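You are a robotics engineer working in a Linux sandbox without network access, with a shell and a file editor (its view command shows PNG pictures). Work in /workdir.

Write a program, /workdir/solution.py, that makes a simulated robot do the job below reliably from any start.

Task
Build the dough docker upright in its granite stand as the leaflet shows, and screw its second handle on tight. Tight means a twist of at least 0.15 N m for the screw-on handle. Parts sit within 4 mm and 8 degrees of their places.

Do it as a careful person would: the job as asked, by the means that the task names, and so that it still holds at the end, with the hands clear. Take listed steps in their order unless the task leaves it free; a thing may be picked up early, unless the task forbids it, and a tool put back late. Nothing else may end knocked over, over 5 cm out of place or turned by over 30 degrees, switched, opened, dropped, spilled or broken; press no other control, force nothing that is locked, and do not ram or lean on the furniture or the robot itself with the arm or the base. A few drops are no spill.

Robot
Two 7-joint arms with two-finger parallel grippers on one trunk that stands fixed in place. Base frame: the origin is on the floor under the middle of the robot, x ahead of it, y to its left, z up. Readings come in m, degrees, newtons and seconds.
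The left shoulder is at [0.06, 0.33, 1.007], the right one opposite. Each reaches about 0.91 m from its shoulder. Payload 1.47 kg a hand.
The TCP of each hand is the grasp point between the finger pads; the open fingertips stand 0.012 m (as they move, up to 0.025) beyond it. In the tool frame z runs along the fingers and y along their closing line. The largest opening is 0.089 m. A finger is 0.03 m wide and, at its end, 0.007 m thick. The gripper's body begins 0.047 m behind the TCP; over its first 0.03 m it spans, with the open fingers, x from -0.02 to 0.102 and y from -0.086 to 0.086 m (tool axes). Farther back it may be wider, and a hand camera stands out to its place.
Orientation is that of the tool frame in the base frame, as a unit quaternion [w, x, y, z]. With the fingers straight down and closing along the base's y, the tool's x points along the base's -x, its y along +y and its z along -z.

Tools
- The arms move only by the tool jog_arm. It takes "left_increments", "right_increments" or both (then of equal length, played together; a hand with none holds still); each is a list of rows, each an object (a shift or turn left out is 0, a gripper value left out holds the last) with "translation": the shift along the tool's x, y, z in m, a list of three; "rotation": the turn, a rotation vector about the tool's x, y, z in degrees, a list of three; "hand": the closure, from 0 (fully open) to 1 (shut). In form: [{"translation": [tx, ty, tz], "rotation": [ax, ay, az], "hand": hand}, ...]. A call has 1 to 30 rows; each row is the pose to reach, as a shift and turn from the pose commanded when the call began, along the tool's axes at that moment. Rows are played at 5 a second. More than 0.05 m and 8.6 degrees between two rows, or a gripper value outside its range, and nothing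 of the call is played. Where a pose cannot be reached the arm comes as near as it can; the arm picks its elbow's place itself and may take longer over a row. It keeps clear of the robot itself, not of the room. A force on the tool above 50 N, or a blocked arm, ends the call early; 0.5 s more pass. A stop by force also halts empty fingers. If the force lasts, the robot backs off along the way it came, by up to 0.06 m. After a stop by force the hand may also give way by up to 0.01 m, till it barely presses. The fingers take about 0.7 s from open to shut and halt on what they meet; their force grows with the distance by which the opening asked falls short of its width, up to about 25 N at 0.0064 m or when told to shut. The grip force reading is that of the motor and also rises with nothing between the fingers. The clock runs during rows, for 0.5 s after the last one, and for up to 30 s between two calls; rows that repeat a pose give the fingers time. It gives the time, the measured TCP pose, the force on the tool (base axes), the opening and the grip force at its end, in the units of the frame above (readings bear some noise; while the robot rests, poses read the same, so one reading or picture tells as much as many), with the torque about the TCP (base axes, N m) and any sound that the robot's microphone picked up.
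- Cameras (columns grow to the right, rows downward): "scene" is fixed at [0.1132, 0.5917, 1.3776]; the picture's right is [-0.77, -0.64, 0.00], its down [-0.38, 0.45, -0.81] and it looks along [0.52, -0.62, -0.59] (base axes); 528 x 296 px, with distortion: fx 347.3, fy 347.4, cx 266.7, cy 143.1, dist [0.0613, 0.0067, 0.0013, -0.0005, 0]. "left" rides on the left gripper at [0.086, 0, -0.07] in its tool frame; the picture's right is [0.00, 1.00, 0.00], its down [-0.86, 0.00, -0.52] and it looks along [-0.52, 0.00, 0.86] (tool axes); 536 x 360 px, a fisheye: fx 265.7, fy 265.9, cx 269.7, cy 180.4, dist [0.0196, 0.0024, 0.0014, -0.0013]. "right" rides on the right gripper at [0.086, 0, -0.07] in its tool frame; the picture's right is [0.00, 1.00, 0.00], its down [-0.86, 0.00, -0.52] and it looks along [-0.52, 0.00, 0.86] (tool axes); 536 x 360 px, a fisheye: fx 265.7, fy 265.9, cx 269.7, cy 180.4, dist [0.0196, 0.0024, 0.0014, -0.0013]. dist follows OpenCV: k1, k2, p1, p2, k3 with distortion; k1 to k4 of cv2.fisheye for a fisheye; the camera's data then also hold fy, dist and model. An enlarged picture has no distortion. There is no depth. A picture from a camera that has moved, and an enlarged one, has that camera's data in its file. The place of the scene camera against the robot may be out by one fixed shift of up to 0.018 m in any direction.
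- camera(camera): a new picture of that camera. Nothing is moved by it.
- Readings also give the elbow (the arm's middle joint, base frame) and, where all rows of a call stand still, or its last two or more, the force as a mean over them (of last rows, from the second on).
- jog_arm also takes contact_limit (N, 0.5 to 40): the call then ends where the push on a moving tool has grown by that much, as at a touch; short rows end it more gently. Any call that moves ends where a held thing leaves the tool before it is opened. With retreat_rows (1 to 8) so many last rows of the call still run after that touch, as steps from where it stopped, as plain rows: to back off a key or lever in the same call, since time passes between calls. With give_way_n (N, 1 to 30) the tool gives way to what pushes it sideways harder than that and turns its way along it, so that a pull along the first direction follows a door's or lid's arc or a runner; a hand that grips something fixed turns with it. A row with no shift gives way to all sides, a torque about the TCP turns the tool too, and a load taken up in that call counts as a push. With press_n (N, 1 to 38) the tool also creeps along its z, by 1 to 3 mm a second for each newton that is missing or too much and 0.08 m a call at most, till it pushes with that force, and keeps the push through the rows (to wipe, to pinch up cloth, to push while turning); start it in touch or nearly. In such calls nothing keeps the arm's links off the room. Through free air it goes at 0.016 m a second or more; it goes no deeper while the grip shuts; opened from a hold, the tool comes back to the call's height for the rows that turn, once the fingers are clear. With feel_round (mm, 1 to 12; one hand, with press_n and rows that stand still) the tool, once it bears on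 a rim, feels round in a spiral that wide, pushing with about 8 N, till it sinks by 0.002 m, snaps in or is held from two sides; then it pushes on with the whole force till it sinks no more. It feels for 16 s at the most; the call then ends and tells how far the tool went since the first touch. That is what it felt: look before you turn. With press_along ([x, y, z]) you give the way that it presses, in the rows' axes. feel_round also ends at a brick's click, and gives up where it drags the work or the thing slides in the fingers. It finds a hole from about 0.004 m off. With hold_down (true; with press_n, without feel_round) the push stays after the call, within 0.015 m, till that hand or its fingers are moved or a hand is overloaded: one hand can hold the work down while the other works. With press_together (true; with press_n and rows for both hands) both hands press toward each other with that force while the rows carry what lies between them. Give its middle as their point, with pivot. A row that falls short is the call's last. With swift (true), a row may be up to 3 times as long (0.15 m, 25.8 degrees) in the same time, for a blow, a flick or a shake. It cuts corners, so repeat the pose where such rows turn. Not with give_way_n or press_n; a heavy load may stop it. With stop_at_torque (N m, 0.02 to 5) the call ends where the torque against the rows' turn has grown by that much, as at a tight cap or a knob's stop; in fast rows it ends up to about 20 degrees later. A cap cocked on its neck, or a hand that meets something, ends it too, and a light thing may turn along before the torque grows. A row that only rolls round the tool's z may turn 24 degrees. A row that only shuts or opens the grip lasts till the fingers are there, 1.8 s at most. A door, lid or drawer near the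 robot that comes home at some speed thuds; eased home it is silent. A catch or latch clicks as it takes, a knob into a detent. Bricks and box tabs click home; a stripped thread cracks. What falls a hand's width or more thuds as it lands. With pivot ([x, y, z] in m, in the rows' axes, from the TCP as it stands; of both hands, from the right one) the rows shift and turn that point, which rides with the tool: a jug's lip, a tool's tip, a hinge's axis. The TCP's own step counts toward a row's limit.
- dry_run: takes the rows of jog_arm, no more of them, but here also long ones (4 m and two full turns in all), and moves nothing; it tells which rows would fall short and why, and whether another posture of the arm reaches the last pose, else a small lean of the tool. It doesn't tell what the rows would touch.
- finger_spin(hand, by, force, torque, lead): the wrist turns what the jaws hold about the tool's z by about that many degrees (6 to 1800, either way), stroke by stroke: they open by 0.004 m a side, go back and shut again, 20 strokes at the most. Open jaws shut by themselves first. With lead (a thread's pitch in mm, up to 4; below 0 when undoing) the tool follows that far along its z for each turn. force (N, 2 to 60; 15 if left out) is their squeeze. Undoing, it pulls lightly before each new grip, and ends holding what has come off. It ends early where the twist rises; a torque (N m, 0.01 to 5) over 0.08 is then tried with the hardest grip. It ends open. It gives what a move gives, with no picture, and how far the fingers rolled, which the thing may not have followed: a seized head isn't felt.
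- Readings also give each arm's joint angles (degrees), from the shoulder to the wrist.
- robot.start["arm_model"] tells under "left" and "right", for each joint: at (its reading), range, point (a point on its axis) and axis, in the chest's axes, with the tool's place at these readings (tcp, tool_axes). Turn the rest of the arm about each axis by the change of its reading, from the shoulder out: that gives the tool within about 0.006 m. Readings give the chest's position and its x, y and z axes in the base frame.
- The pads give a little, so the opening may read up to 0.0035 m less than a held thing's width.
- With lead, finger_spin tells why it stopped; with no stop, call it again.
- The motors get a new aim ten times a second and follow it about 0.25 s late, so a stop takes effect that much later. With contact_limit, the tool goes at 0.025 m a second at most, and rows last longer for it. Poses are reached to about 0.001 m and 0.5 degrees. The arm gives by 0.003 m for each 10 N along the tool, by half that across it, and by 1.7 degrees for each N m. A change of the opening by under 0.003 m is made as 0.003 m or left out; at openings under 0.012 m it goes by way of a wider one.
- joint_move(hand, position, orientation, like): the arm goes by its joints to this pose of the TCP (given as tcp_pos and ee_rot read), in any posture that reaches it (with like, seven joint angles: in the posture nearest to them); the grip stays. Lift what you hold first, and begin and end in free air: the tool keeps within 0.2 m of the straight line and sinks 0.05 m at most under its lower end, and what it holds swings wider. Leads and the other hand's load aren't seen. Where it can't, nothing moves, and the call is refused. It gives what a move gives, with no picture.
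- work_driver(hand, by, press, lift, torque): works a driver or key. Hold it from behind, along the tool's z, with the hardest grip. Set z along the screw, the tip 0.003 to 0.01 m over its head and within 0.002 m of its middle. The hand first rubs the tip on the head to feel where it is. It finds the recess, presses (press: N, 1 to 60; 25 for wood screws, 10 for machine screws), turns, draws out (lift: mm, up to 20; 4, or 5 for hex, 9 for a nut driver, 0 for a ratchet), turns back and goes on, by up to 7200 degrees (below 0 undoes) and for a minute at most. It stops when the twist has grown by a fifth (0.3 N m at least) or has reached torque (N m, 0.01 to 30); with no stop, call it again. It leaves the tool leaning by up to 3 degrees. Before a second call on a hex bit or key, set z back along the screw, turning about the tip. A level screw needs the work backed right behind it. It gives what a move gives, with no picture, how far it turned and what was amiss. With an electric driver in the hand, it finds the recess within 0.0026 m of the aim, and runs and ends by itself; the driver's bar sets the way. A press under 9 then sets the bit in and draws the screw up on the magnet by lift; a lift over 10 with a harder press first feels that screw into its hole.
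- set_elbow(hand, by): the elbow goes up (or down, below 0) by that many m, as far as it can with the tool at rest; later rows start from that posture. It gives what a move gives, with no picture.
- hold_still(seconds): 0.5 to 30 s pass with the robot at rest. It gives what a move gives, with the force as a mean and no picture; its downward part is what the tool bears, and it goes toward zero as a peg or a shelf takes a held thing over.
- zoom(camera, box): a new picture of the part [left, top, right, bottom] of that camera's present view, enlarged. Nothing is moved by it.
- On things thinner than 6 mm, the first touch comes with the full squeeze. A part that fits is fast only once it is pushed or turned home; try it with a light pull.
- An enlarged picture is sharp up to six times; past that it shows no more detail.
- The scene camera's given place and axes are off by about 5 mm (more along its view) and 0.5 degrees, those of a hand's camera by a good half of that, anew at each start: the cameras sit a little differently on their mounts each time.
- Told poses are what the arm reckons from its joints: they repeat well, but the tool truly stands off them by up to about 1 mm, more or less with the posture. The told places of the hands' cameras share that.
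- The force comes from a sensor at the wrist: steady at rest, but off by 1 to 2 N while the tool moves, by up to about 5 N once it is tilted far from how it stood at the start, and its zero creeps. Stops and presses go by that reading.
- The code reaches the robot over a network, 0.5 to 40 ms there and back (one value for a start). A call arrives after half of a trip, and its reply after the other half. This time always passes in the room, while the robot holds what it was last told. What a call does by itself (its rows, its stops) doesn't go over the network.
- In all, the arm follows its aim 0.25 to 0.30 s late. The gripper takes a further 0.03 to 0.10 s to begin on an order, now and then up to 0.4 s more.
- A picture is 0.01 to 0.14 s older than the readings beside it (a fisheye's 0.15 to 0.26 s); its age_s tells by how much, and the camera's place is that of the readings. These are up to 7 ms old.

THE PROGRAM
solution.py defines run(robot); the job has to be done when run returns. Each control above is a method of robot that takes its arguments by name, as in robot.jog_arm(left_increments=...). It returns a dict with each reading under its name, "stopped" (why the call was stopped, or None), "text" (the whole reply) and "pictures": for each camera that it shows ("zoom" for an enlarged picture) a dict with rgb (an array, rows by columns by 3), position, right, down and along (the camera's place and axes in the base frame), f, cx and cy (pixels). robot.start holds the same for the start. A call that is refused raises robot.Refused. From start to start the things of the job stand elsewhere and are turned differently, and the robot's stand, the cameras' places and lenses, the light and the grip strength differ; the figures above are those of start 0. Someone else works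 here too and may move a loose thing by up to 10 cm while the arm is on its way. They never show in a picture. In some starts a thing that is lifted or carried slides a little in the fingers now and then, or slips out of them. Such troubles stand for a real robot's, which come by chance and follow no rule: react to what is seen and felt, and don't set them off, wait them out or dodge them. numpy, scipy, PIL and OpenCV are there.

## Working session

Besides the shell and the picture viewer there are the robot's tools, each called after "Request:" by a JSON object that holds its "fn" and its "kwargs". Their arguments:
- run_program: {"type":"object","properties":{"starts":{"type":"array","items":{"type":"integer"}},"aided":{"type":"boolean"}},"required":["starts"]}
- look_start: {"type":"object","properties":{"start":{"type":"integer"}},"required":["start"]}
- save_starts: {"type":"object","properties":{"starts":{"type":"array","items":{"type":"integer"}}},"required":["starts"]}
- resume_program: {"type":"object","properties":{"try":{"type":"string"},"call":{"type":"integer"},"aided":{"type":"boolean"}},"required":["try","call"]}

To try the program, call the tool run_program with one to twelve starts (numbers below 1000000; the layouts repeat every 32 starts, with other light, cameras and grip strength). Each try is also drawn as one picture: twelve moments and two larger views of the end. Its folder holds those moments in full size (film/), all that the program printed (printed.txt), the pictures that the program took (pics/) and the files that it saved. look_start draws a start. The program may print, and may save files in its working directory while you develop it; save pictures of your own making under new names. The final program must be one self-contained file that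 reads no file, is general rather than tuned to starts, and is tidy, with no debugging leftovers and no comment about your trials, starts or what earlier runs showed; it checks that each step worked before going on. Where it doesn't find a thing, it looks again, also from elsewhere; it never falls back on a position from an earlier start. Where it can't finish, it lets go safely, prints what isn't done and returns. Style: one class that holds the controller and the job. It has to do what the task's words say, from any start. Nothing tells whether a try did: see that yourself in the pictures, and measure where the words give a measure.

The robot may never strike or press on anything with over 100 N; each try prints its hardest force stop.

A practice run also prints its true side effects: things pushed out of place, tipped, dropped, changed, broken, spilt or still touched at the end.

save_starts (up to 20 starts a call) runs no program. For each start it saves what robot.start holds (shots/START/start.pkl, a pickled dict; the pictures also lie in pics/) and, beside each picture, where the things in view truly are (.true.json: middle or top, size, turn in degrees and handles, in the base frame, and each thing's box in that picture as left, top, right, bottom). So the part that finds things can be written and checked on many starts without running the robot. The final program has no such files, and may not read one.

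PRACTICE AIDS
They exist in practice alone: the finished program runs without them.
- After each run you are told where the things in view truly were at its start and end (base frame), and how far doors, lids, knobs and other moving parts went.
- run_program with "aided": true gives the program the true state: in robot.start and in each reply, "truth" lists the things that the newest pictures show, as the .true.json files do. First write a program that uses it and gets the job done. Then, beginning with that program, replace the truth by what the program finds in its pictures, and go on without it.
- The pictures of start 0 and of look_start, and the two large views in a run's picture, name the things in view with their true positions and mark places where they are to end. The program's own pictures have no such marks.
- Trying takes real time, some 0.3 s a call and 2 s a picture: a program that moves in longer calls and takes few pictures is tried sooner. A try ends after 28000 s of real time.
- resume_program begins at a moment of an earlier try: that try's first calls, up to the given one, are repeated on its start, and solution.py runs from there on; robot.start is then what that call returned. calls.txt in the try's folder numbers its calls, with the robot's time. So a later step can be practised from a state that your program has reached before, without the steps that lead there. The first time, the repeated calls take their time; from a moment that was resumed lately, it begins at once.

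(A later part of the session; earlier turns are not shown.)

View /workdir/runs/017_start13/film.png

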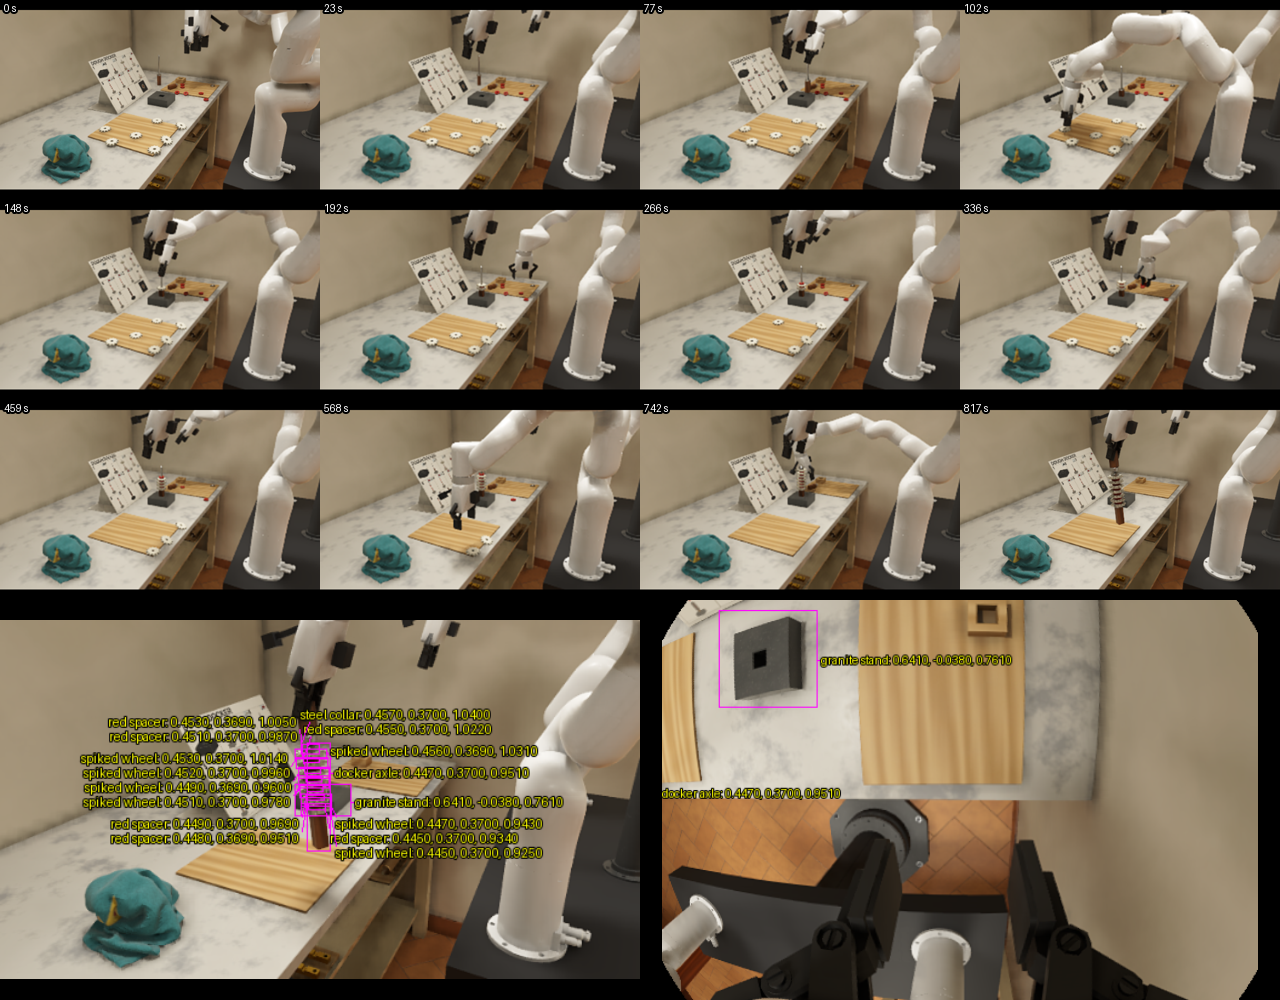

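```bash
cd /workdir; ls; wc -l src/*.py
```

```text
lib0.py
old
out
pics
runs
shots
solution.py
src
start0
tools
  143 src/a_geometry.py
  106 src/b_shapes.py
  256 src/c_vision.py
   80 src/d_arm.py
  146 src/e_plans.py
  431 src/f_job.py
   65 src/z_dev.py
 1227 total
```

```bash
cd /workdir; cat src/a_geometry.py src/b_shapes.py src/c_vision.py
```

```text
"""Builds the dough docker in its granite stand and screws the second handle on.

The hand cameras find each part by laying a model's edges on the pictures. Every move of a part is planned
as a whole, from grasp to release, against the arm's reach and the things around it, and is checked afterwards.
Lengths are in metres, angles in degrees, and poses are 4 x 4 matrices in the base frame."""
from types import SimpleNamespace as Record

import cv2
import numpy as np
from scipy.sparse.csgraph import dijkstra
from scipy.spatial.transform import Rotation

MM = 0.001
UP = np.array([0.0, 0.0, 1.0])


# ------------------------------------------------------------------------------------------------ geometry
def length(vectors):
    return np.sqrt(np.sum(np.square(vectors), axis=-1))


def unit(vectors):
    return vectors / (length(vectors)[..., None] + 1e-12)


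def angle(a, b):
    return np.degrees(np.arccos(np.clip(np.sum(unit(a) * unit(b), axis=-1), -1, 1)))


def heading(direction):
    return np.degrees(np.arctan2(direction[1], direction[0]))


def grid(*axes):
    return np.stack(np.meshgrid(*axes, indexing="ij"), -1).reshape(-1, len(axes)).astype(float)


def frame(place=(0, 0, 0), turn=(0, 0, 0)):
    """A pose from a place and a rotation vector."""
    pose = np.eye(4)
    pose[:3, :3] = cv2.Rodrigues(np.radians(np.asarray(turn, float)))[0]
    pose[:3, 3] = place
    return pose


def turn_of(pose):
    return Rotation.from_matrix(pose[..., :3, :3]).as_rotvec(degrees=True)


def spin(degrees):
    return frame(turn=(0, 0, degrees))


def pitch(degrees):
    return frame(turn=(0, degrees, 0))


def rise(height):
    return frame((0, 0, height))


def shifted(pose, by):
    """A pose, or each of a stack of poses, shifted along the base's axes."""
    pose = pose.copy()
    pose[..., :3, 3] += by
    return pose


def relative(pose, other):
    """The other pose as seen from the first."""
    return np.linalg.inv(pose) @ other


def line(start, end, step, turn_step):
    """Poses from just after the start to the end, at most a step and a turn apart."""
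    change = relative(start, end)
    shift, turn = change[:3, 3], turn_of(change)
    count = int(max(length(shift) / step, length(turn) / turn_step)) + 1
    return [start @ frame(shift * share, turn * share) for share in np.arange(1, count + 1) / count]


def apply(pose, points):
    """Points carried by a pose, or by each of a stack of poses."""
    place = pose[..., None, :3, 3] if pose.ndim > 2 else pose[:3, 3]
    return points @ np.swapaxes(pose[..., :3, :3], -1, -2) + place


def downward(place, yaw, tilt):
    """A tool pose with the camera's side toward the yaw and the fingers tilted that way from straight down."""
    return frame(place, (0, 0, yaw)) @ frame(turn=(180, 0, 0)) @ pitch(tilt)


def polyline(corners, step):
    """Points along a line through the corners, and its direction at each: rows of six."""
    rows = []
    for a, b in zip(np.array(corners[:-1], float), np.array(corners[1:], float)):
        count = max(1, round(length(b - a) / step))
        rows += [np.r_[a + (b - a) * (i + 0.5) / count, unit(b - a)] for i in range(count)]
    return np.array(rows)


def circle(radius, z, count=24):
    a = np.arange(count) * 2 * np.pi / count
    return np.stack([radius * np.cos(a), radius * np.sin(a), 0 * a + z, -np.sin(a), np.cos(a), 0 * a], 1)


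def rectangle(half_x, half_y, z, count=32):
    corners = [(x * half_x, y * half_y, z) for x, y in ((1, 1), (-1, 1), (-1, -1), (1, -1), (1, 1))]
    return polyline(corners, 4 * (half_x + half_y) / count)


def moved(pose, rows):
    """Rows of point and direction, carried by a pose."""
    return np.c_[apply(pose, rows[:, :3]), rows[:, 3:] @ pose[:3, :3].T]


def distance_outside(solids, points):
    """The signed distance of points from a stack of prisms with rounded corners."""
    nearest = np.inf
    for bottom, top, half_x, half_y, corner in solids:
        x, y = np.abs(points[..., 0]) - half_x + corner, np.abs(points[..., 1]) - half_y + corner
        side = np.hypot(np.maximum(x, 0), np.maximum(y, 0)) + np.minimum(np.maximum(x, y), 0) - corner
        end = np.maximum(bottom - points[..., 2], points[..., 2] - top)
        outside = np.hypot(np.maximum(side, 0), np.maximum(end, 0))
        nearest = np.minimum(nearest, outside + np.minimum(np.maximum(side, end), 0))
    return nearest


def carried(poses, balls):
    """Balls (rows of middle and radius) carried by each of a stack of poses."""
    middles = apply(poses, balls[:, :3])
    return np.concatenate([middles, np.broadcast_to(balls[:, 3:], middles.shape[:-1] + (1,))], -1)


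def clearance(things, balls):
    """For each set of balls: the least gap to any of the things, less the berth that is kept from it."""
    least = np.full(balls.shape[:-2], np.inf)
    for thing in things:
        gaps = distance_outside(thing.shape.solids, apply(np.linalg.inv(thing.pose), balls[..., :3])) - balls[..., 3]
        least = np.minimum(least, gaps.min(-1) - thing.shape.berth)
    return least


# ------------------------------------------------------------------------------------------------ the things
TABLE_TOP = 0.74
BOARD_TOP = 0.748
RING_HEIGHT = 0.009
STAND_HEIGHT = 0.042
SOCKET_FLOOR = 0.008
FLANGE_TOP = 0.0745
AXLE_LENGTH = 0.2105
THREAD_PITCH = 0.00125
THREAD_LENGTH = 0.009
TUMBLING = (0.005, 0.005, 0.003, 10, 10, 10)
SLIDING = (0.01, 0.01, 0.001, 0.3, 0.3, 5)
STANDING = (0.005, 0.005, 0.0005, 0.1, 0.1, 0.1)


def disc(bottom, top, radius):
    return bottom, top, radius, radius, radius


def block(bottom, top, half_x, half_y, corner=0.0):
    return bottom, top, half_x, half_y, corner


def shape_of(name, solids, marks=(), rests=(), **traits):
    """A rigid thing: prisms stacked along its z axis, and the edges by which a camera finds it.

    Rests are the ways it may lie with its middle over the origin; the first few (plain) do to spot it at the
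    search step. Slack is how far a fit may stray from a rest, enough is the support that a fit needs, tint is
    the range of its redness, and berth is the gap that the robot keeps from it."""
    shape = Record(name=name, solids=solids, middle=np.array([0, 0, (solids[0][0] + solids[0][1]) / 2]), plain=None,
                   step=0.004, slack=TUMBLING, enough=0.3, tint=(-9, 9), berth=0.001, outlined=True)
    vars(shape).update(traits)
    outlines, flanks, balls = [], [], []
    for bottom, top, half_x, half_y, corner in solids:
        count, inset = int(np.clip(half_x / 0.0004, 12, 48)), max(0.15 * MM, 0.3 * corner * (corner < half_x))
        outlines += [circle(half_x - inset, z, count) if corner == half_x else
                     rectangle(half_x - inset, half_y - inset, z, count) for z in (bottom + inset, top - inset)]
        heights = np.linspace(bottom, top, int(np.clip((top - bottom) / 0.003, 3, 24)) + 2)[1:-1]
        flanks.append(grid(heights, [half_x], [corner], [-1, 1]))
        radius = min(half_x, (top - bottom) / 2)
        balls += [(0, 0, z, radius) for z in np.linspace(bottom + radius, top - radius, 1 + int((top - bottom) / 0.012))]
    shape.edges = np.vstack([*marks, *(outlines if shape.outlined else [])])
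    shape.flanks = np.vstack(flanks)
    shape.balls = np.vstack([np.vstack(outlines)[::3, :4] * [1, 1, 1, 0], balls])
    shape.rests = [rest @ frame(-shape.middle) for rest in rests]
    return shape


def postures(height, leans, headings, spins=(0,)):
    """Poses over the origin whose z axis leans by each of the leans toward each of the headings."""
    return [frame((0, 0, height), (0, 0, heading)) @ pitch(lean) @ spin(turn)
            for lean in leans for heading in headings for turn in spins]


def ring_shape(name, radius, marks, spins, **traits):
    rests = postures(BOARD_TOP + 0.0045, [0], [0], spins) + postures(TABLE_TOP + 0.0045, [0], [0], spins)
    rests += postures(BOARD_TOP + 0.0025, [22], range(0, 360, 45), spins)
    return shape_of(name, [disc(0, RING_HEIGHT, radius)], marks, rests, plain=len(spins), **traits)


def spiked_outline():
    tooth = polyline([(0.0209, -0.0024, 0.0085), (0.0279, -0.0011, 0.008), (0.0279, 0.0011, 0.008),
                      (0.0209, 0.0024, 0.0085)], 0.003)
    web = circle(0.0209, 0.0087, 36)[1:3]
    return np.vstack([moved(spin(a), np.vstack([tooth, web])) for a in range(0, 360, 30)])


def lying(height):
    return postures(height + 0.014, [90], range(0, 360, 10))


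WHEEL = ring_shape("spiked wheel", 0.028, [spiked_outline(), circle(0.0055, 0.0087)], (0, 10, 20), outlined=False,
                   tint=(-9, 0.12))
SPACER = ring_shape("red spacer", 0.015, [circle(0.0058, 0.0087)], (0,), tint=(0.2, 9), step=0.003)
COLLAR = ring_shape("steel collar", 0.016, [circle(0.0060, 0.0088)], (0,), tint=(-9, 0.12), step=0.003)
HANDLE = shape_of("screw-on handle", [block(0.012, 0.070, 0.013, 0.013, 0.002), disc(0, 0.012, 0.014)],
                  rests=lying(BOARD_TOP - 0.004) + postures(BOARD_TOP + 0.037, [0], range(0, 90, 15))
                  + postures(BOARD_TOP + 0.025, [180], range(0, 90, 15)), tint=(0.09, 0.4), berth=0.002)
AXLE = shape_of("axle", [block(0, 0.068, 0.013, 0.013, 0.002), disc(0.068, FLANGE_TOP, 0.016),
                         disc(FLANGE_TOP, 0.201, 0.005), disc(0.201, AXLE_LENGTH, 0.0036)],
                rests=lying(BOARD_TOP - 0.004) + postures(BOARD_TOP + 0.030, [0], range(0, 90, 15))
                + postures(BOARD_TOP + 0.028, [30, 45, 60], range(-135, -40, 10)), tint=(0.09, 0.4), berth=0.003)
STAND = shape_of("granite stand", [block(0, STAND_HEIGHT, 0.06, 0.06)], [rectangle(0.0154, 0.0154, STAND_HEIGHT)],
                 postures(TABLE_TOP + 0.021, [0], range(0, 90, 6)), step=0.008, slack=SLIDING, berth=0.003)
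HOLDER = shape_of("wooden holder", [block(0, 0.028, 0.027, 0.027)], [rectangle(0.0145, 0.0145, 0.028)],
                  postures(BOARD_TOP + 0.014, [0], range(0, 90, 15)), slack=SLIDING, berth=0.003)
BOARD = shape_of("board", [block(-0.008, 0, 0.16, 0.13)], [rectangle(0.16, 0.13, 0, 80)],
                 postures(BOARD_TOP - 0.004, [0], [0]), step=0.008, slack=SLIDING, outlined=False)
LEAFLET = shape_of("leaflet", [block(0, 0.3, 0.002, 0.21)],
                   [moved(frame((-0.002, -0.125, 0.046)) @ pitch(90), rectangle(0.034, 0.034, 0, 48)),
                    moved(frame((-0.002, 0, 0.149)) @ pitch(90), rectangle(0.149, 0.21, 0, 48))],
                   postures(TABLE_TOP + 0.134, [30], range(-15, 16, 3)), step=0.008, slack=SLIDING, berth=0.004,
                   outlined=False)
WALL = shape_of("wall", [block(0, 2, 2, 0.5)], [polyline([(-0.2, 0.5, 0), (0.2, 0.5, 0)], 0.005)], berth=0.012,
                outlined=False)
TABLE = shape_of("table", [block(-0.1, 0, 2, 2)])
STUD = shape_of("axle's stud", [disc(0.201, AXLE_LENGTH, 0.0036), disc(0.191, 0.201, 0.005)], slack=STANDING)
FINGERS = shape_of("open fingers", [disc(-0.001, 0.001, 0.001)], outlined=False, slack=[0.003] * 3 + [0.3] * 3, marks=[
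    polyline(np.array(line) * [MM, side * MM, MM], 0.7 * MM) for side in (-1, 1) for line in (
        [(-14.7, 44.4, -24), (-14.7, 44.4, 6)], [(-10, 44.4, 10.65), (11, 44.4, 10.65)],
        [(16.7, 50.8, -1.6), (16.7, 50.8, 8.4)], [(15.1, 47.4, 10.4), (15.1, 50.4, 10.4)],
        [(15.5, 52.7, -19.6), (15.5, 52.7, -7.6)])])

STACK = [WHEEL, SPACER] * 6 + [WHEEL, COLLAR]


# ------------------------------------------------------------------------------------------------ seeing
def view_of(picture, pose, hiding=()):
    """A picture with its camera at a pose; what the hiding balls cover is left out."""
    view = Record(rgb=picture["rgb"].astype(np.float32), pose=pose, maps={},
                  clear=np.zeros(picture["rgb"].shape[:2], np.float32),
                  focal=np.float32([picture["f"], picture.get("fy", picture["f"])]),
                  centre=np.float32([picture["cx"], picture["cy"]]) - 0.5,
                  dist=picture["dist"] if picture.get("model") == "fisheye" else None)
    view.clear[4:-4, 4:-4] = 1
    for ball in hiding:
        if angle(ball[:3] - pose[:3, 3], pose[:3, 2]) < 60:
            outline = project(view, ball[:3] + circle(ball[3] + 2 * MM, 0)[:, :3] @ pose[:3, :3].T)
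            cv2.fillConvexPoly(view.clear, outline.astype(np.int32), 0)
    return view


def project(view, points, shifts=None):
    """The pixels of points in the base frame; with shifts, those of the points at each of the shifts."""
    x, y, z = np.moveaxis((points - view.pose[:3, 3]) @ view.pose[:3, :3], -1, 0)
    if shifts is not None:
        x, y, z = np.float32([x, y, z])[:, None] + np.float32(shifts @ view.pose[:3, :3]).T[..., None]
    if view.dist is None:
        stretch = 1 / np.maximum(z, 1e-3)
    else:
        off_axis = np.sqrt(x * x + y * y) + 1e-9
        a, (k1, k2, k3, k4) = np.arctan2(off_axis, z), view.dist
        aa = a * a
        stretch = a * (1 + aa * (k1 + aa * (k2 + aa * (k3 + aa * k4)))) / off_axis
    return np.stack([x * stretch * view.focal[0] + view.centre[0], y * stretch * view.focal[1] + view.centre[1]], -1)


def sample(image, pixels):
    """An image's values at any array of pixels; zero outside it."""
    flat = pixels.reshape(-1, 2).astype(np.float32)
    padded = np.concatenate([flat, np.zeros((512 - len(flat) % 512, 2), np.float32)]).reshape(-1, 512, 2)
    values = cv2.remap(image, padded, None, cv2.INTER_LINEAR)
    return values.reshape(-1, *image.shape[2:])[:len(flat)].reshape(pixels.shape[:-1] + image.shape[2:])


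def contrast(view, pixels, normals, blur=1):
    """How much more the colour changes across the given directions than along them, and what is in sight."""
    if blur not in view.maps:
        smooth = cv2.GaussianBlur(view.rgb, (0, 0), blur)
        gx, gy = (cv2.Sobel(smooth, cv2.CV_32F, d, 1 - d) * (blur / 8) for d in (1, 0))
        view.maps[blur] = np.dstack([(gx * gx - gy * gy).sum(2), 2 * (gx * gy).sum(2), 1 + 0 * gx[..., 0]])
        view.maps[blur] *= view.clear[..., None]
    slope = sample(view.maps[blur], pixels)
    nx, ny = normals[..., 0], normals[..., 1]
    return np.sqrt(np.maximum(slope[..., 0] * (nx * nx - ny * ny) + slope[..., 1] * 2 * nx * ny, 0)), slope[..., 2]


def redness(view, points, shifts):
    """How far the colour at the points leans from grey or pale wood to brown or red, and what is in sight."""
    if "redness" not in view.maps:
        tint = np.log(cv2.GaussianBlur(view.rgb, (0, 0), 1) + 8) @ np.float32([1, -1.5, 0.5])
        view.maps["redness"] = np.dstack([tint * view.clear, view.clear])
    return sample(view.maps["redness"], project(view, points, shifts))


def visible_edges(shape, eye, most):
    """At most so many of the edges of a shape that an eye (in the shape's frame) sees."""
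    rows, away = shape.edges, np.hypot(eye[0], eye[1])
    if shape.outlined:
        z, half, corner, side = shape.flanks[away > 1.5 * shape.flanks[:, 1]].T
        a = np.arctan2(eye[1], eye[0]) + side * np.arccos(half / away)
        x, y = (np.sign(out) * (half - corner) + corner * out for out in (np.cos(a), np.sin(a)))
        rows = np.vstack([rows, np.stack([x, y, z, 0 * z, 0 * z, 0 * z + 1], 1)])
    rows = rows[np.linspace(0, len(rows) - 1, min(most, len(rows))).astype(int)]
    if shape.outlined:
        steps = np.array([1.5, 3, 6, 10, 15, 21, 28, 38, 50, 65, 85])[:, None, None] * MM
        rows = rows[distance_outside(shape.solids, rows[:, :3] + unit(eye - rows[:, :3]) * steps).min(0) > -0.35 * MM]
    return rows


def drawn_edges(view, shape, pose, most=400):
    """A shape's visible edges in a view: own-frame points, pixels, normals, and pixels a metre."""
    rows = visible_edges(shape, (view.pose[:3, 3] - pose[:3, 3]) @ pose[:3, :3], most)
    points = apply(pose, np.array([rows[:, :3], rows[:, :3] + rows[:, 3:] * 1e-4]))
    pixels, further = project(view, points)
    scale = view.focal[0] / length(points[0] - view.pose[:3, 3]).mean()
    return rows[:, :3], pixels, unit(further - pixels)[:, ::-1] * [-1, 1], scale


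def nearest_edges(view, pixels, normals, reach):
    """For each pixel: how far along its normal the likeliest edge lies, and how distinct that is."""
    steps = np.arange(-np.ceil(reach), np.ceil(reach) + 1)
    found = contrast(view, pixels[:, None] + normals[:, None] * steps[:, None], normals[:, None])[0]
    before, here, after = found[:, :-2], found[:, 1:-1], found[:, 2:]
    worth = here / (here + 6) * ((here >= before) & (here > after)) * np.exp(-(steps[1:-1] / reach) ** 2)
    best = (np.arange(len(pixels)), worth.argmax(1))
    fraction = 0.5 * (after - before)[best] / np.maximum((2 * here - before - after)[best], 1e-6)
    return steps[1:-1][best[1]] + np.clip(fraction, -0.5, 0.5), (here / (here + 3) * (worth > 0))[best]


def nudged(pose, middle, change):
    """The pose shifted and turned about the shape's middle, in base axes."""
    about = apply(pose, middle)
    return frame(about + change[:3], change[3:]) @ shifted(pose, -about)


def fit(views, shape, start, slack, reach):
    """Lay a shape's edges on those in the views; slack is the spread allowed to its three shifts and three turns.

    Returns the thing with its pose, and the share of its edges that were found as its support."""
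    change, slack, support = np.zeros(6), np.array(slack, float), 0.0
    probes = np.diag([1e-4] * 3 + [0.1] * 3)
    for shrink in (1, 0.8, 0.6, 0.45, 0.3, 0.2, 0.1, 0):
        pose = nudged(start, shape.middle, change)
        varied = np.array([nudged(start, shape.middle, change + p) for p in probes])
        rows, marks = [], []
        for view in views:
            points, pixels, normals, scale = drawn_edges(view, shape, pose)
            seen = sample(view.clear, pixels) > 0.5
            if seen.mean() < 0.25:
                continue
            points, pixels, normals = points[seen], pixels[seen], normals[seen]
            width, noise = max(2.5, 0.7 * MM * scale, reach * shrink * scale), max(0.7, 0.2 * MM * scale)
            offset, distinct = nearest_edges(view, pixels, normals, width)
            moves = ((project(view, apply(varied, points)) - pixels) * normals).sum(-1).T / probes.diagonal()
            rows.append(np.c_[moves / noise, offset / noise, distinct, 0 * offset + 0.4 * width / noise])
            marks.append(distinct * np.exp(-0.5 * (offset / (1.5 * noise)) ** 2))
        if not rows:
            return Record(shape=shape, pose=start, support=0.0)
        rows, step = np.vstack(rows), np.zeros(6)
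        moves, (offset, distinct, spread) = rows[:, :6], rows[:, 6:].T
        for _ in range(3):
            weight = 0.3 * distinct ** 2 / (1 + ((offset - moves @ step) / spread) ** 2) ** 2
            step = np.linalg.solve(moves.T * weight @ moves + np.diag(slack ** -2),
                                   moves.T * weight @ offset - change / slack ** 2)
        change, support = change + step, float(np.concatenate(marks).mean())
    return Record(shape=shape, pose=nudged(start, shape.middle, change), support=support)


def match(views, shape, pose, shifts, step):
    """How well a shape's edges match the views at each of the shifts, which lie a step apart."""
    marks, counts = np.zeros(len(shifts)), np.full(len(shifts), 15.0)
    for view in views:
        points, _, normals, scale = drawn_edges(view, shape, pose, 71)
        pixels = project(view, apply(pose, points), shifts)
        found, seen = contrast(view, pixels, np.float32(normals), int(np.clip(round(0.5 * step * scale), 1, 8)))
        marks += (found / (found + 8)).sum(1)
        counts += seen.sum(1)
    return marks / counts


def best_fit(views, shape, poses, shifts, step, slack, tries=3):
    """The best fit that starts from one of the poses at one of the shifts."""
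    marks = np.array([match(views, shape, pose, shifts, step) for pose in poses])
    starts = [shifted(poses[i], shifts[marks[i].argmax()]) for i in np.argsort(-marks.max(1))[:tries]]
    return max((fit(views, shape, start, slack, 1.5 * step) for start in starts), key=lambda thing: thing.support)


def around(reach, step):
    """Level shifts up to the reach."""
    return grid(*[np.linspace(-reach, reach, 2 * round(reach / step) + 1)] * 2, [0])


def middle_of(thing):
    return apply(thing.pose, thing.shape.middle)


def has_tint(views, shape, middles):
    """Whether the colour round each of the middles could be that of the shape."""
    tint, seen = sum(redness(view, circle(0.009, 0.003, 6)[:, :3], middles) for view in views).T
    tint = tint / np.maximum(seen, 0.5)
    return np.sum((tint > shape.tint[0]) & (tint < shape.tint[1]), axis=0) >= 4


def best_views(views, place, count=3):
    """The views that show a place largest and unhidden."""
    def worth(view):
        way = place - view.pose[:3, 3]
        seen = sample(view.clear, project(view, place + around(0.02, 0.02))).mean()
        return seen * (unit(way) @ view.pose[:3, 2]) / length(way)
    return sorted(views, key=worth)[-count:]


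def likely_places(views, shape, places, count):
    """Those of the places where a shape matches best, well apart from each other."""
    rests = shape.rests[:shape.plain]
    places = places[has_tint(views, shape, places + apply(rests[0], shape.middle))]
    tiles = np.floor(places[:, :2] / (30 * shape.step)) @ [1000, 1]
    marks = np.zeros(len(places))
    for tile in np.unique(tiles):
        inside = tiles == tile
        centre = places[inside].mean(0)
        near = best_views(views, centre + UP * TABLE_TOP)
        marks[inside] = np.max([match(near, shape, shifted(rest, centre), places[inside] - centre, shape.step)
                                for rest in rests], axis=0)
    found = []
    while len(found) < count and marks.any():
        found.append(places[marks.argmax()])
        marks[length(places - found[-1]) < 7 * shape.step] = 0
    return found


def find(views, shape, low, high, count, others=()):
    """Up to count things of a shape between two corners of the table, the surest first, apart from the others."""
    places = grid(np.arange(low[0], high[0], shape.step), np.arange(low[1], high[1], shape.step), [0])
    places = places[clearance(others, np.c_[places + UP * (BOARD_TOP + 0.008), np.zeros(len(places))][:, None]) > 0]
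    fits = [best_fit(best_views(views, place + UP * TABLE_TOP), shape, [shifted(rest, place) for rest in shape.rests],
                     around(2 * shape.step, shape.step), shape.step, shape.slack)
            for place in likely_places(views, shape, places, count + 3)]
    found, apart = [], 1.6 * shape.solids[0][2]
    for thing in sorted(fits, key=lambda thing: -thing.support):
        if thing.support > shape.enough and all(length(middle_of(thing) - middle_of(f)) > apart for f in found):
            found.append(thing)
    return found[:count]


def settled(views, thing):
    """A part fitted anew as resting on the table or a board, and level where it nearly is."""
    shape, pose, sway = thing.shape, thing.pose, 3
    if angle(pose[:3, 2], UP) < 7:
        pose, sway = frame(middle_of(thing), (0, 0, heading(pose[:3, 0]))) @ frame(-shape.middle), 0.01
    balls = carried(pose, shape.balls)
    gap = min((balls[:, 2] - balls[:, 3]).min() - np.array([TABLE_TOP, BOARD_TOP]), key=abs)
    if abs(gap) > 0.005:
        return thing
    sight = middle_of(thing) - views[-1].pose[:3, 3]
    return fit(views, shape, shifted(pose, -gap * sight / sight[2]), (0.003, 0.003, 1e-5, sway, sway, 3), 0.001)


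def in_fingers(views, part, tool):
    """A held part fitted anew, as it may have slid or swung between the pads."""
    poses = [tool @ pitch(swing) @ relative(tool, part.pose) for swing in (0, -8, 8, -16, 16)]
    shifts = grid(np.arange(-6, 7) * MM, [0], np.arange(-6, 7) * MM) @ tool[:3, :3].T
    unmoved = fit(views, part.shape, part.pose, (0.002, 0.002, 0.001, 2, 2, 4), 0.002)
    slid = best_fit(views, part.shape, poses, shifts, MM, (0.002, 0.002, 0.002, 4, 4, 4))
    return slid if slid.support > unmoved.support + 0.08 else unmoved


def scene_in(views, wanted, spare):
    """The furnishings, the stand and the wanted parts; of each kind, spare less sure finds are taken too."""
    def one(shape, low, high):
        found = find(views, shape, low, high, 1)
        if not found:
            raise RuntimeError(f"the {shape.name} isn't to be seen")
        return found[0]

    stand = one(STAND, (0.4, -0.35), (0.9, 0.35))
    y = stand.pose[1, 3]
    boards = [one(BOARD, (0.4, y + low), (0.85, y + high)) for low, high in ((-0.5, -0.12), (0.12, 0.5))]
    near, right = boards[0].pose[:2, 3] - (0.16, 0.13)
    wall = best_fit(views, WALL, [frame((near + 0.2, right - 0.5, TABLE_TOP))],
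                    grid([0], np.arange(-0.26, -0.07, 0.003), [0]), 0.003, STANDING)
    low, high = (near - 0.03, wall.pose[1, 3] + 0.505), (near + 0.55, boards[1].pose[1, 3] + 0.3)
    standing = [wall, one(LEAFLET, (near + 0.3, y - 0.3), (near + 0.65, y + 0.3)),
                *find(views, HOLDER, (near, right), (near + 0.32, right + 0.26), 1)]
    parts = []
    for shape in (SPACER, AXLE, HANDLE, WHEEL, COLLAR):
        count = sum(other is shape for other in wanted)
        parts += find(views, shape, low, high, count + spare, [*standing, stand, *parts]) if count else []
    return [Record(shape=TABLE, pose=rise(TABLE_TOP)), *boards, *standing], stand, parts
```

```bash
cd /workdir; cat src/d_arm.py src/e_plans.py
```

```text
# ------------------------------------------------------------------------------------------------ hand and arm
FULL_OPENING = 0.0888
HALF_PAD = 0.015
CAMERA = frame((0.086, 0, -0.07)) @ pitch(-31.15) @ spin(90)
PALM = np.array([(x, y, -55, 8) for x in (-17, 0, 17) for y in (-24, 0, 24)]
                + [(0, -25, -74, 27), (0, 25, -74, 27), (0, -15, -112, 37), (0, 15, -112, 37), (0, 0, -155, 45),
                   (0, 0, -200, 48), (-44, 0, -95, 19), (-44, 0, -113, 19), (90, 0, -86, 24), (69, 0, -105, 14),
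                   (50, 0, -120, 14)]) * MM


def finger_reach(opening):
    """How far the fingertips stand beyond the TCP."""
    return np.sqrt(0.055 ** 2 - (opening / 2 - 0.008935) ** 2) - 0.03004


def hand_balls(opening):
    """The hand as rows of middle and radius, in the tool frame."""
    pad, tip = opening / 2 / MM, finger_reach(opening) / MM
    finger = [(x, pad + 4, tip - back, 4) for x in (-11, -3.7, 3.7, 11) for back in (4, 12, 21, 30)]
    finger += [(x, pad + y, tip, 0) for x in (-15, 15) for y in (0, 7)]
    finger += [(0, pad + 10, tip - 44, 16), (0, 37 + 0.7 * pad, -48, 19), (0, 42, -68, 22)]
    return np.vstack([np.array(finger) * [MM, side * MM, MM, MM] for side in (-1, 1)] + [PALM])


def arm_of(model, chest):
    tool = frame(model["tcp"])
    tool[:3, :3] = np.array(model["tool_axes"]).T
    return Record(at=np.array(model["at"]), limits=np.array(model["range"]).T, tool=chest @ tool,
                  points=apply(chest, np.array(model["point"])), axes=unit(np.array(model["axis"]) @ chest[:3, :3].T))


def forward(arm, joints):
    """For rows of joint angles: the tool's pose, a point on each joint's axis, and that axis."""
    link, points, axes = np.tile(np.eye(4), (len(joints), 1, 1)), [], []
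    for point, axis, turn in zip(arm.points, arm.axes, np.radians(joints - arm.at).T[..., None, None]):
        points.append(link[:, :3, :3] @ point + link[:, :3, 3])
        axes.append(link[:, :3, :3] @ axis)
        twist = np.zeros((4, 4))
        twist[:3] = np.c_[np.cross(np.eye(3), axis), np.cross(point, axis)]
        link = link @ (np.eye(4) + np.sin(turn) * twist + (1 - np.cos(turn)) * (twist @ twist))
    return link @ arm.tool, np.stack(points, 1), np.stack(axes, 1)


def inverse(arm, poses, seeds=None):
    """Joint angles with the elbow upright for each of the poses, and whether they reach it."""
    joints = np.tile([0.0, 17, 0, 80, 0, 60, 0], (len(poses), 1)) if seeds is None else seeds.copy()
    if seeds is None:
        joints[:, 0] = heading((poses[:, :3, 3] - 0.2 * poses[:, :3, 2] - arm.points[0]).T) * np.sign(arm.axes[0, 2])
    busy = np.arange(len(poses))
    for _ in range(24):
        if not len(busy):
            break
        tool, points, axes = forward(arm, joints[busy])
        turn = np.radians(turn_of(poses[busy, :3, :3] @ tool[:, :3, :3].transpose(0, 2, 1)))
        miss = np.c_[poses[busy, :3, 3] - tool[:, :3, 3], 0.3 * turn, -0.2 * np.radians(joints[busy, 2])]
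        rates = np.dstack([np.cross(axes, tool[:, None, :3, 3] - points), 0.3 * axes, np.zeros((len(busy), 7))])
        rates[:, 2, 6] = 0.2
        step = np.linalg.solve(rates @ rates.transpose(0, 2, 1) + 1e-4 * np.eye(7), rates @ miss[..., None])[..., 0]
        step /= np.maximum(1, np.abs(step).max(1, keepdims=True) / 0.5)
        joints[busy] = np.clip(joints[busy] + np.degrees(step), *arm.limits)
        joints[:, 3] = np.maximum(joints[:, 3], 30)
        busy = busy[length(miss) > MM]
    return joints, ~np.isin(np.arange(len(poses)), busy)


def strain(joints):
    """Zero for an easy posture; one where the arm is stretched, folded, or its wrist straight or wound up."""
    elbow, roll, bend, twist = np.abs(joints[:, 3:]).T
    excess = [(60 - elbow) / 22, (elbow - 140) / 22, (roll - 100) / 50, (35 - bend) / 20, (bend - 85) / 40,
              (twist - 100) / 55]
    return np.max(np.maximum(excess, 0), axis=0)


def arm_balls(points):
    """The arm as balls, from the points on its joints' axes."""
    shoulder, elbow, wrist = points[:, 1], points[:, 3], points[:, 5]
    middles = np.stack([(shoulder + elbow) / 2, elbow, 0.65 * elbow + 0.35 * wrist, 0.3 * elbow + 0.7 * wrist, wrist], 1)
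    return np.dstack([middles, np.tile([0.08, 0.10, 0.075, 0.065, 0.07], (len(points), 1))])


# ------------------------------------------------------------------------------------------------ planning
APPROACH = 0.06
LIFT = 0.06
STROKE = 90
ROOM = 0.03


def ring_grips(width, spiked=False):
    """Grips across a ring, with the pads' lower corner just over its underside. Rows: pose, cost, family."""
    grips = []
    for tilt in (15, 10, 20, 1, 25, -10, 30, 35, 40):
        side, inset = np.sign(tilt), np.clip(0.0025 / np.tan(np.radians(abs(tilt))), 0.003, HALF_PAD)
        turns = range(15 * (abs(tilt) <= 15), 360, 30) if spiked else range(0, 360, 15)
        for low in (0.0015, 0.003):
            pose = downward((-side * inset, 0, low), 0, tilt) @ frame((side * HALF_PAD, 0, -finger_reach(width)))
            grips += [(spin(turn) @ pose, abs(tilt - 14) / 15 + 500 * low, (tilt, low)) for turn in turns]
    return grips


def rod_grips(width, heights, tilts, turns):
    """Grips across a rod, at heights along it and with the fingertips more or less deep past its axis."""
    return [(spin(turn) @ downward((0, 0, height), 0, tilt) @ rise(depth - finger_reach(width)),
             cost + abs(tilt - 20) / 100 + 80 * (0.016 - depth), (height, tilt, depth, turn % 90))
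            for height, cost in heights.items() for tilt in tilts for depth in (0.016, 0.010, 0.005, 0.001)
            for turn in turns]


def gripping(width, opening, grips):
    poses, costs, families = zip(*grips)
    return Record(width=width, opening=opening, poses=np.array(poses), costs=np.array(costs), families=families)


GRIPS = {
    WHEEL.name: gripping(0.055, 0.070, ring_grips(0.055, spiked=True)),
    SPACER.name: gripping(0.030, 0.044, ring_grips(0.030)),
    COLLAR.name: gripping(0.032, 0.046, ring_grips(0.032)),
    AXLE.name: gripping(0.010, 0.036, rod_grips(0.010, {0.185: 0, 0.14: 0.3, 0.105: 0.3}, range(25, 100, 10),
                                                range(0, 360, 15))),
    HANDLE.name: gripping(0.026, 0.046, rod_grips(0.026, {0.057: 0, 0.045: 0.1, 0.033: 0.4}, range(-120, 121, 10),
                                                  range(0, 360, 90)))}


def level_ahead(tools):
    """The level direction from the wrist to the camera's side."""
    return unit(np.cross(UP, tools[..., :3, 1]))


def backed(tools, distance=APPROACH):
    return tools @ rise(-distance)


def lifted(tools):
    return shifted(tools, LIFT * unit(UP - 0.5 * tools[..., :3, 2]))


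def efforts(arm, stages):
    """The cost of each of many moves, infinite where the arm can't make it, with the joint angles at its stages.

    A stage has the tool's poses, the balls that ride on it, and the things to keep clear of."""
    costs, joints = np.zeros(len(stages[0][0])), np.zeros((len(stages), len(stages[0][0]), 7))
    for tools, balls, things in stages:
        going = np.isfinite(costs)
        costs[going] += np.where(clearance(things, carried(tools[going], balls)) < 0, np.inf, 0)
    for number, (tools, balls, things) in enumerate(stages):
        going = np.isfinite(costs)
        joints[number, going], reached = inverse(arm, tools[going], joints[number - 1, going] if number else None)
        hard = strain(joints[number, going])
        standing = [thing for thing in things if thing.shape is not TABLE and thing.shape is not BOARD]
        gap = np.minimum(clearance(things, arm_balls(forward(arm, joints[number, going])[1])) / 5,
                         clearance(standing, carried(tools[going], balls)))
        cramped = np.maximum(1 - gap / 0.008, 0)
        costs[going] += np.where(reached & (hard < 1) & (gap >= 0), (2 * hard ** 2 + cramped) / len(stages), np.inf)
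    return costs + np.abs(joints[0, :, 6]) / 600, joints


def picking(part, tools, things):
    """The stages of taking a part with the tool at each of the poses."""
    grips = GRIPS[part.shape.name]
    wide, shut, with_part = hand_balls(grips.opening), hand_balls(grips.width), [*things, part]
    return [(backed(tools), hand_balls(FULL_OPENING), with_part), (backed(tools, APPROACH / 3), wide, with_part),
            (tools, wide, with_part), (tools, shut, things), (lifted(tools), shut, things)]


def plan_placing(arm, shape, grip, goal, things):
    """The best of a goal's poses for a part held with a grip, which is the tool's pose in the part's frame."""
    grips, down = GRIPS[shape.name], goal.poses @ grip
    if goal.final and shape is HANDLE and angle(grip[:3, 2], -UP) > 42:
        return Record(cost=np.inf)
    wide, shut = hand_balls(grips.opening), hand_balls(grips.width)
    laden = np.vstack([shut, carried(np.linalg.inv(grip), shape.balls)])
    descents = goal.over - goal.poses[:, 2, 3]
    above = shifted(down, UP * descents[:, None])
    lookouts = shifted(above, -0.045 * level_ahead(above)) if goal.final else above
    stages = [(lookouts, laden, things), (above, laden, things), ((above + down) / 2, shut, things),
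              (down, shut, things), (down, wide, things), (backed(down), wide, things)]
    if goal.final and shape is HANDLE:
        stages += [(goal.poses @ spin(-turn) @ grip, wide, things) for turn in (STROKE / 2, STROKE)]
    costs, joints = efforts(arm, stages)
    i = np.argmin(costs + goal.costs)
    return Record(cost=costs[i] + goal.costs[i], final=goal.final, place=goal.poses[i], lookout=lookouts[i],
                  joints=joints[0, i], descent=descents[i])


def stances(shape):
    """The ways to put a part down over a spot, the handiest first."""
    return [np.eye(4), rise(0.014) @ pitch(90) @ frame(-shape.middle)] if shape is HANDLE else [np.eye(4)]


def free_spots(things, stand, count=14):
    """Level spots with room round them, and a cost for each that is low where both arms reach well."""
    boards = [thing for thing in things if thing.shape is BOARD]
    (x, right), (_, left) = boards[0].pose[:2, 3], boards[1].pose[:2, 3]
    spots = grid(x + np.arange(-0.12, 0.13, 0.04), np.arange(right - 0.08, left + 0.09, 0.04), [BOARD_TOP - 0.004])
    rims = np.array([distance_outside([block(-1, 1, 0.16, 0.13)], apply(np.linalg.inv(board.pose), spots))
                     for board in boards]).min(0)
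    spots[:, 2] = np.where(rims < 0, BOARD_TOP, TABLE_TOP)
    room = clearance([thing for thing in things if thing.shape is not BOARD and thing.shape is not TABLE],
                     np.c_[spots, np.zeros(len(spots))][:, None])
    costs = 4 * length(spots[:, :2] - (0.56, stand.pose[1, 3] / 2)) + 20 * np.maximum(0.09 - room, 0)
    costs[(np.abs(rims) < 0.036) | (room < 0.04)] = np.inf
    best = np.argsort(costs)[:count]
    return spots[best], costs[best]


def route(arm, start, end, balls, things):
    """The postures by which an arm gets from one posture to another with the most room, or None."""
    shoulder = arm.points[0]
    inward = -np.sign(shoulder[1]) * np.array([-15, 5, 25, 45])
    hubs = np.array([frame(shoulder, (0, 0, yaw)) @ downward((far, 0, high), 0, 15)
                     for yaw in inward for far, high in ((0.46, -0.1), (0.46, 0.08), (0.6, 0.06))])
    stops = np.vstack([start, end, inverse(arm, hubs)[0]])
    first, second = np.triu_indices(len(stops), 1)
    shares = np.linspace(0, 1, 30)[:, None]
    tools, points, _ = forward(arm, (stops[first, None] * (1 - shares) + stops[second, None] * shares).reshape(-1, 7))
    gaps = np.minimum(clearance(things, carried(tools, balls)), clearance(things, arm_balls(points)))
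    gaps = gaps.reshape(len(first), -1)
    costs = np.zeros((len(stops), len(stops)))
    costs[first, second] = (40 + length(stops[first] - stops[second]) + 600 * np.mean(np.maximum(1 - gaps / ROOM, 0), 1))
    costs[first, second] *= gaps.min(1) > min(gaps[0, 0], gaps[0, -1], 0.004) - 0.002
    before = dijkstra(costs, directed=False, indices=1, return_predecessors=True)[1]
    way = [before[0]]
    while way[-1] > 1:
        way.append(before[way[-1]])
    return stops[way] if way[-1] == 1 else None
```

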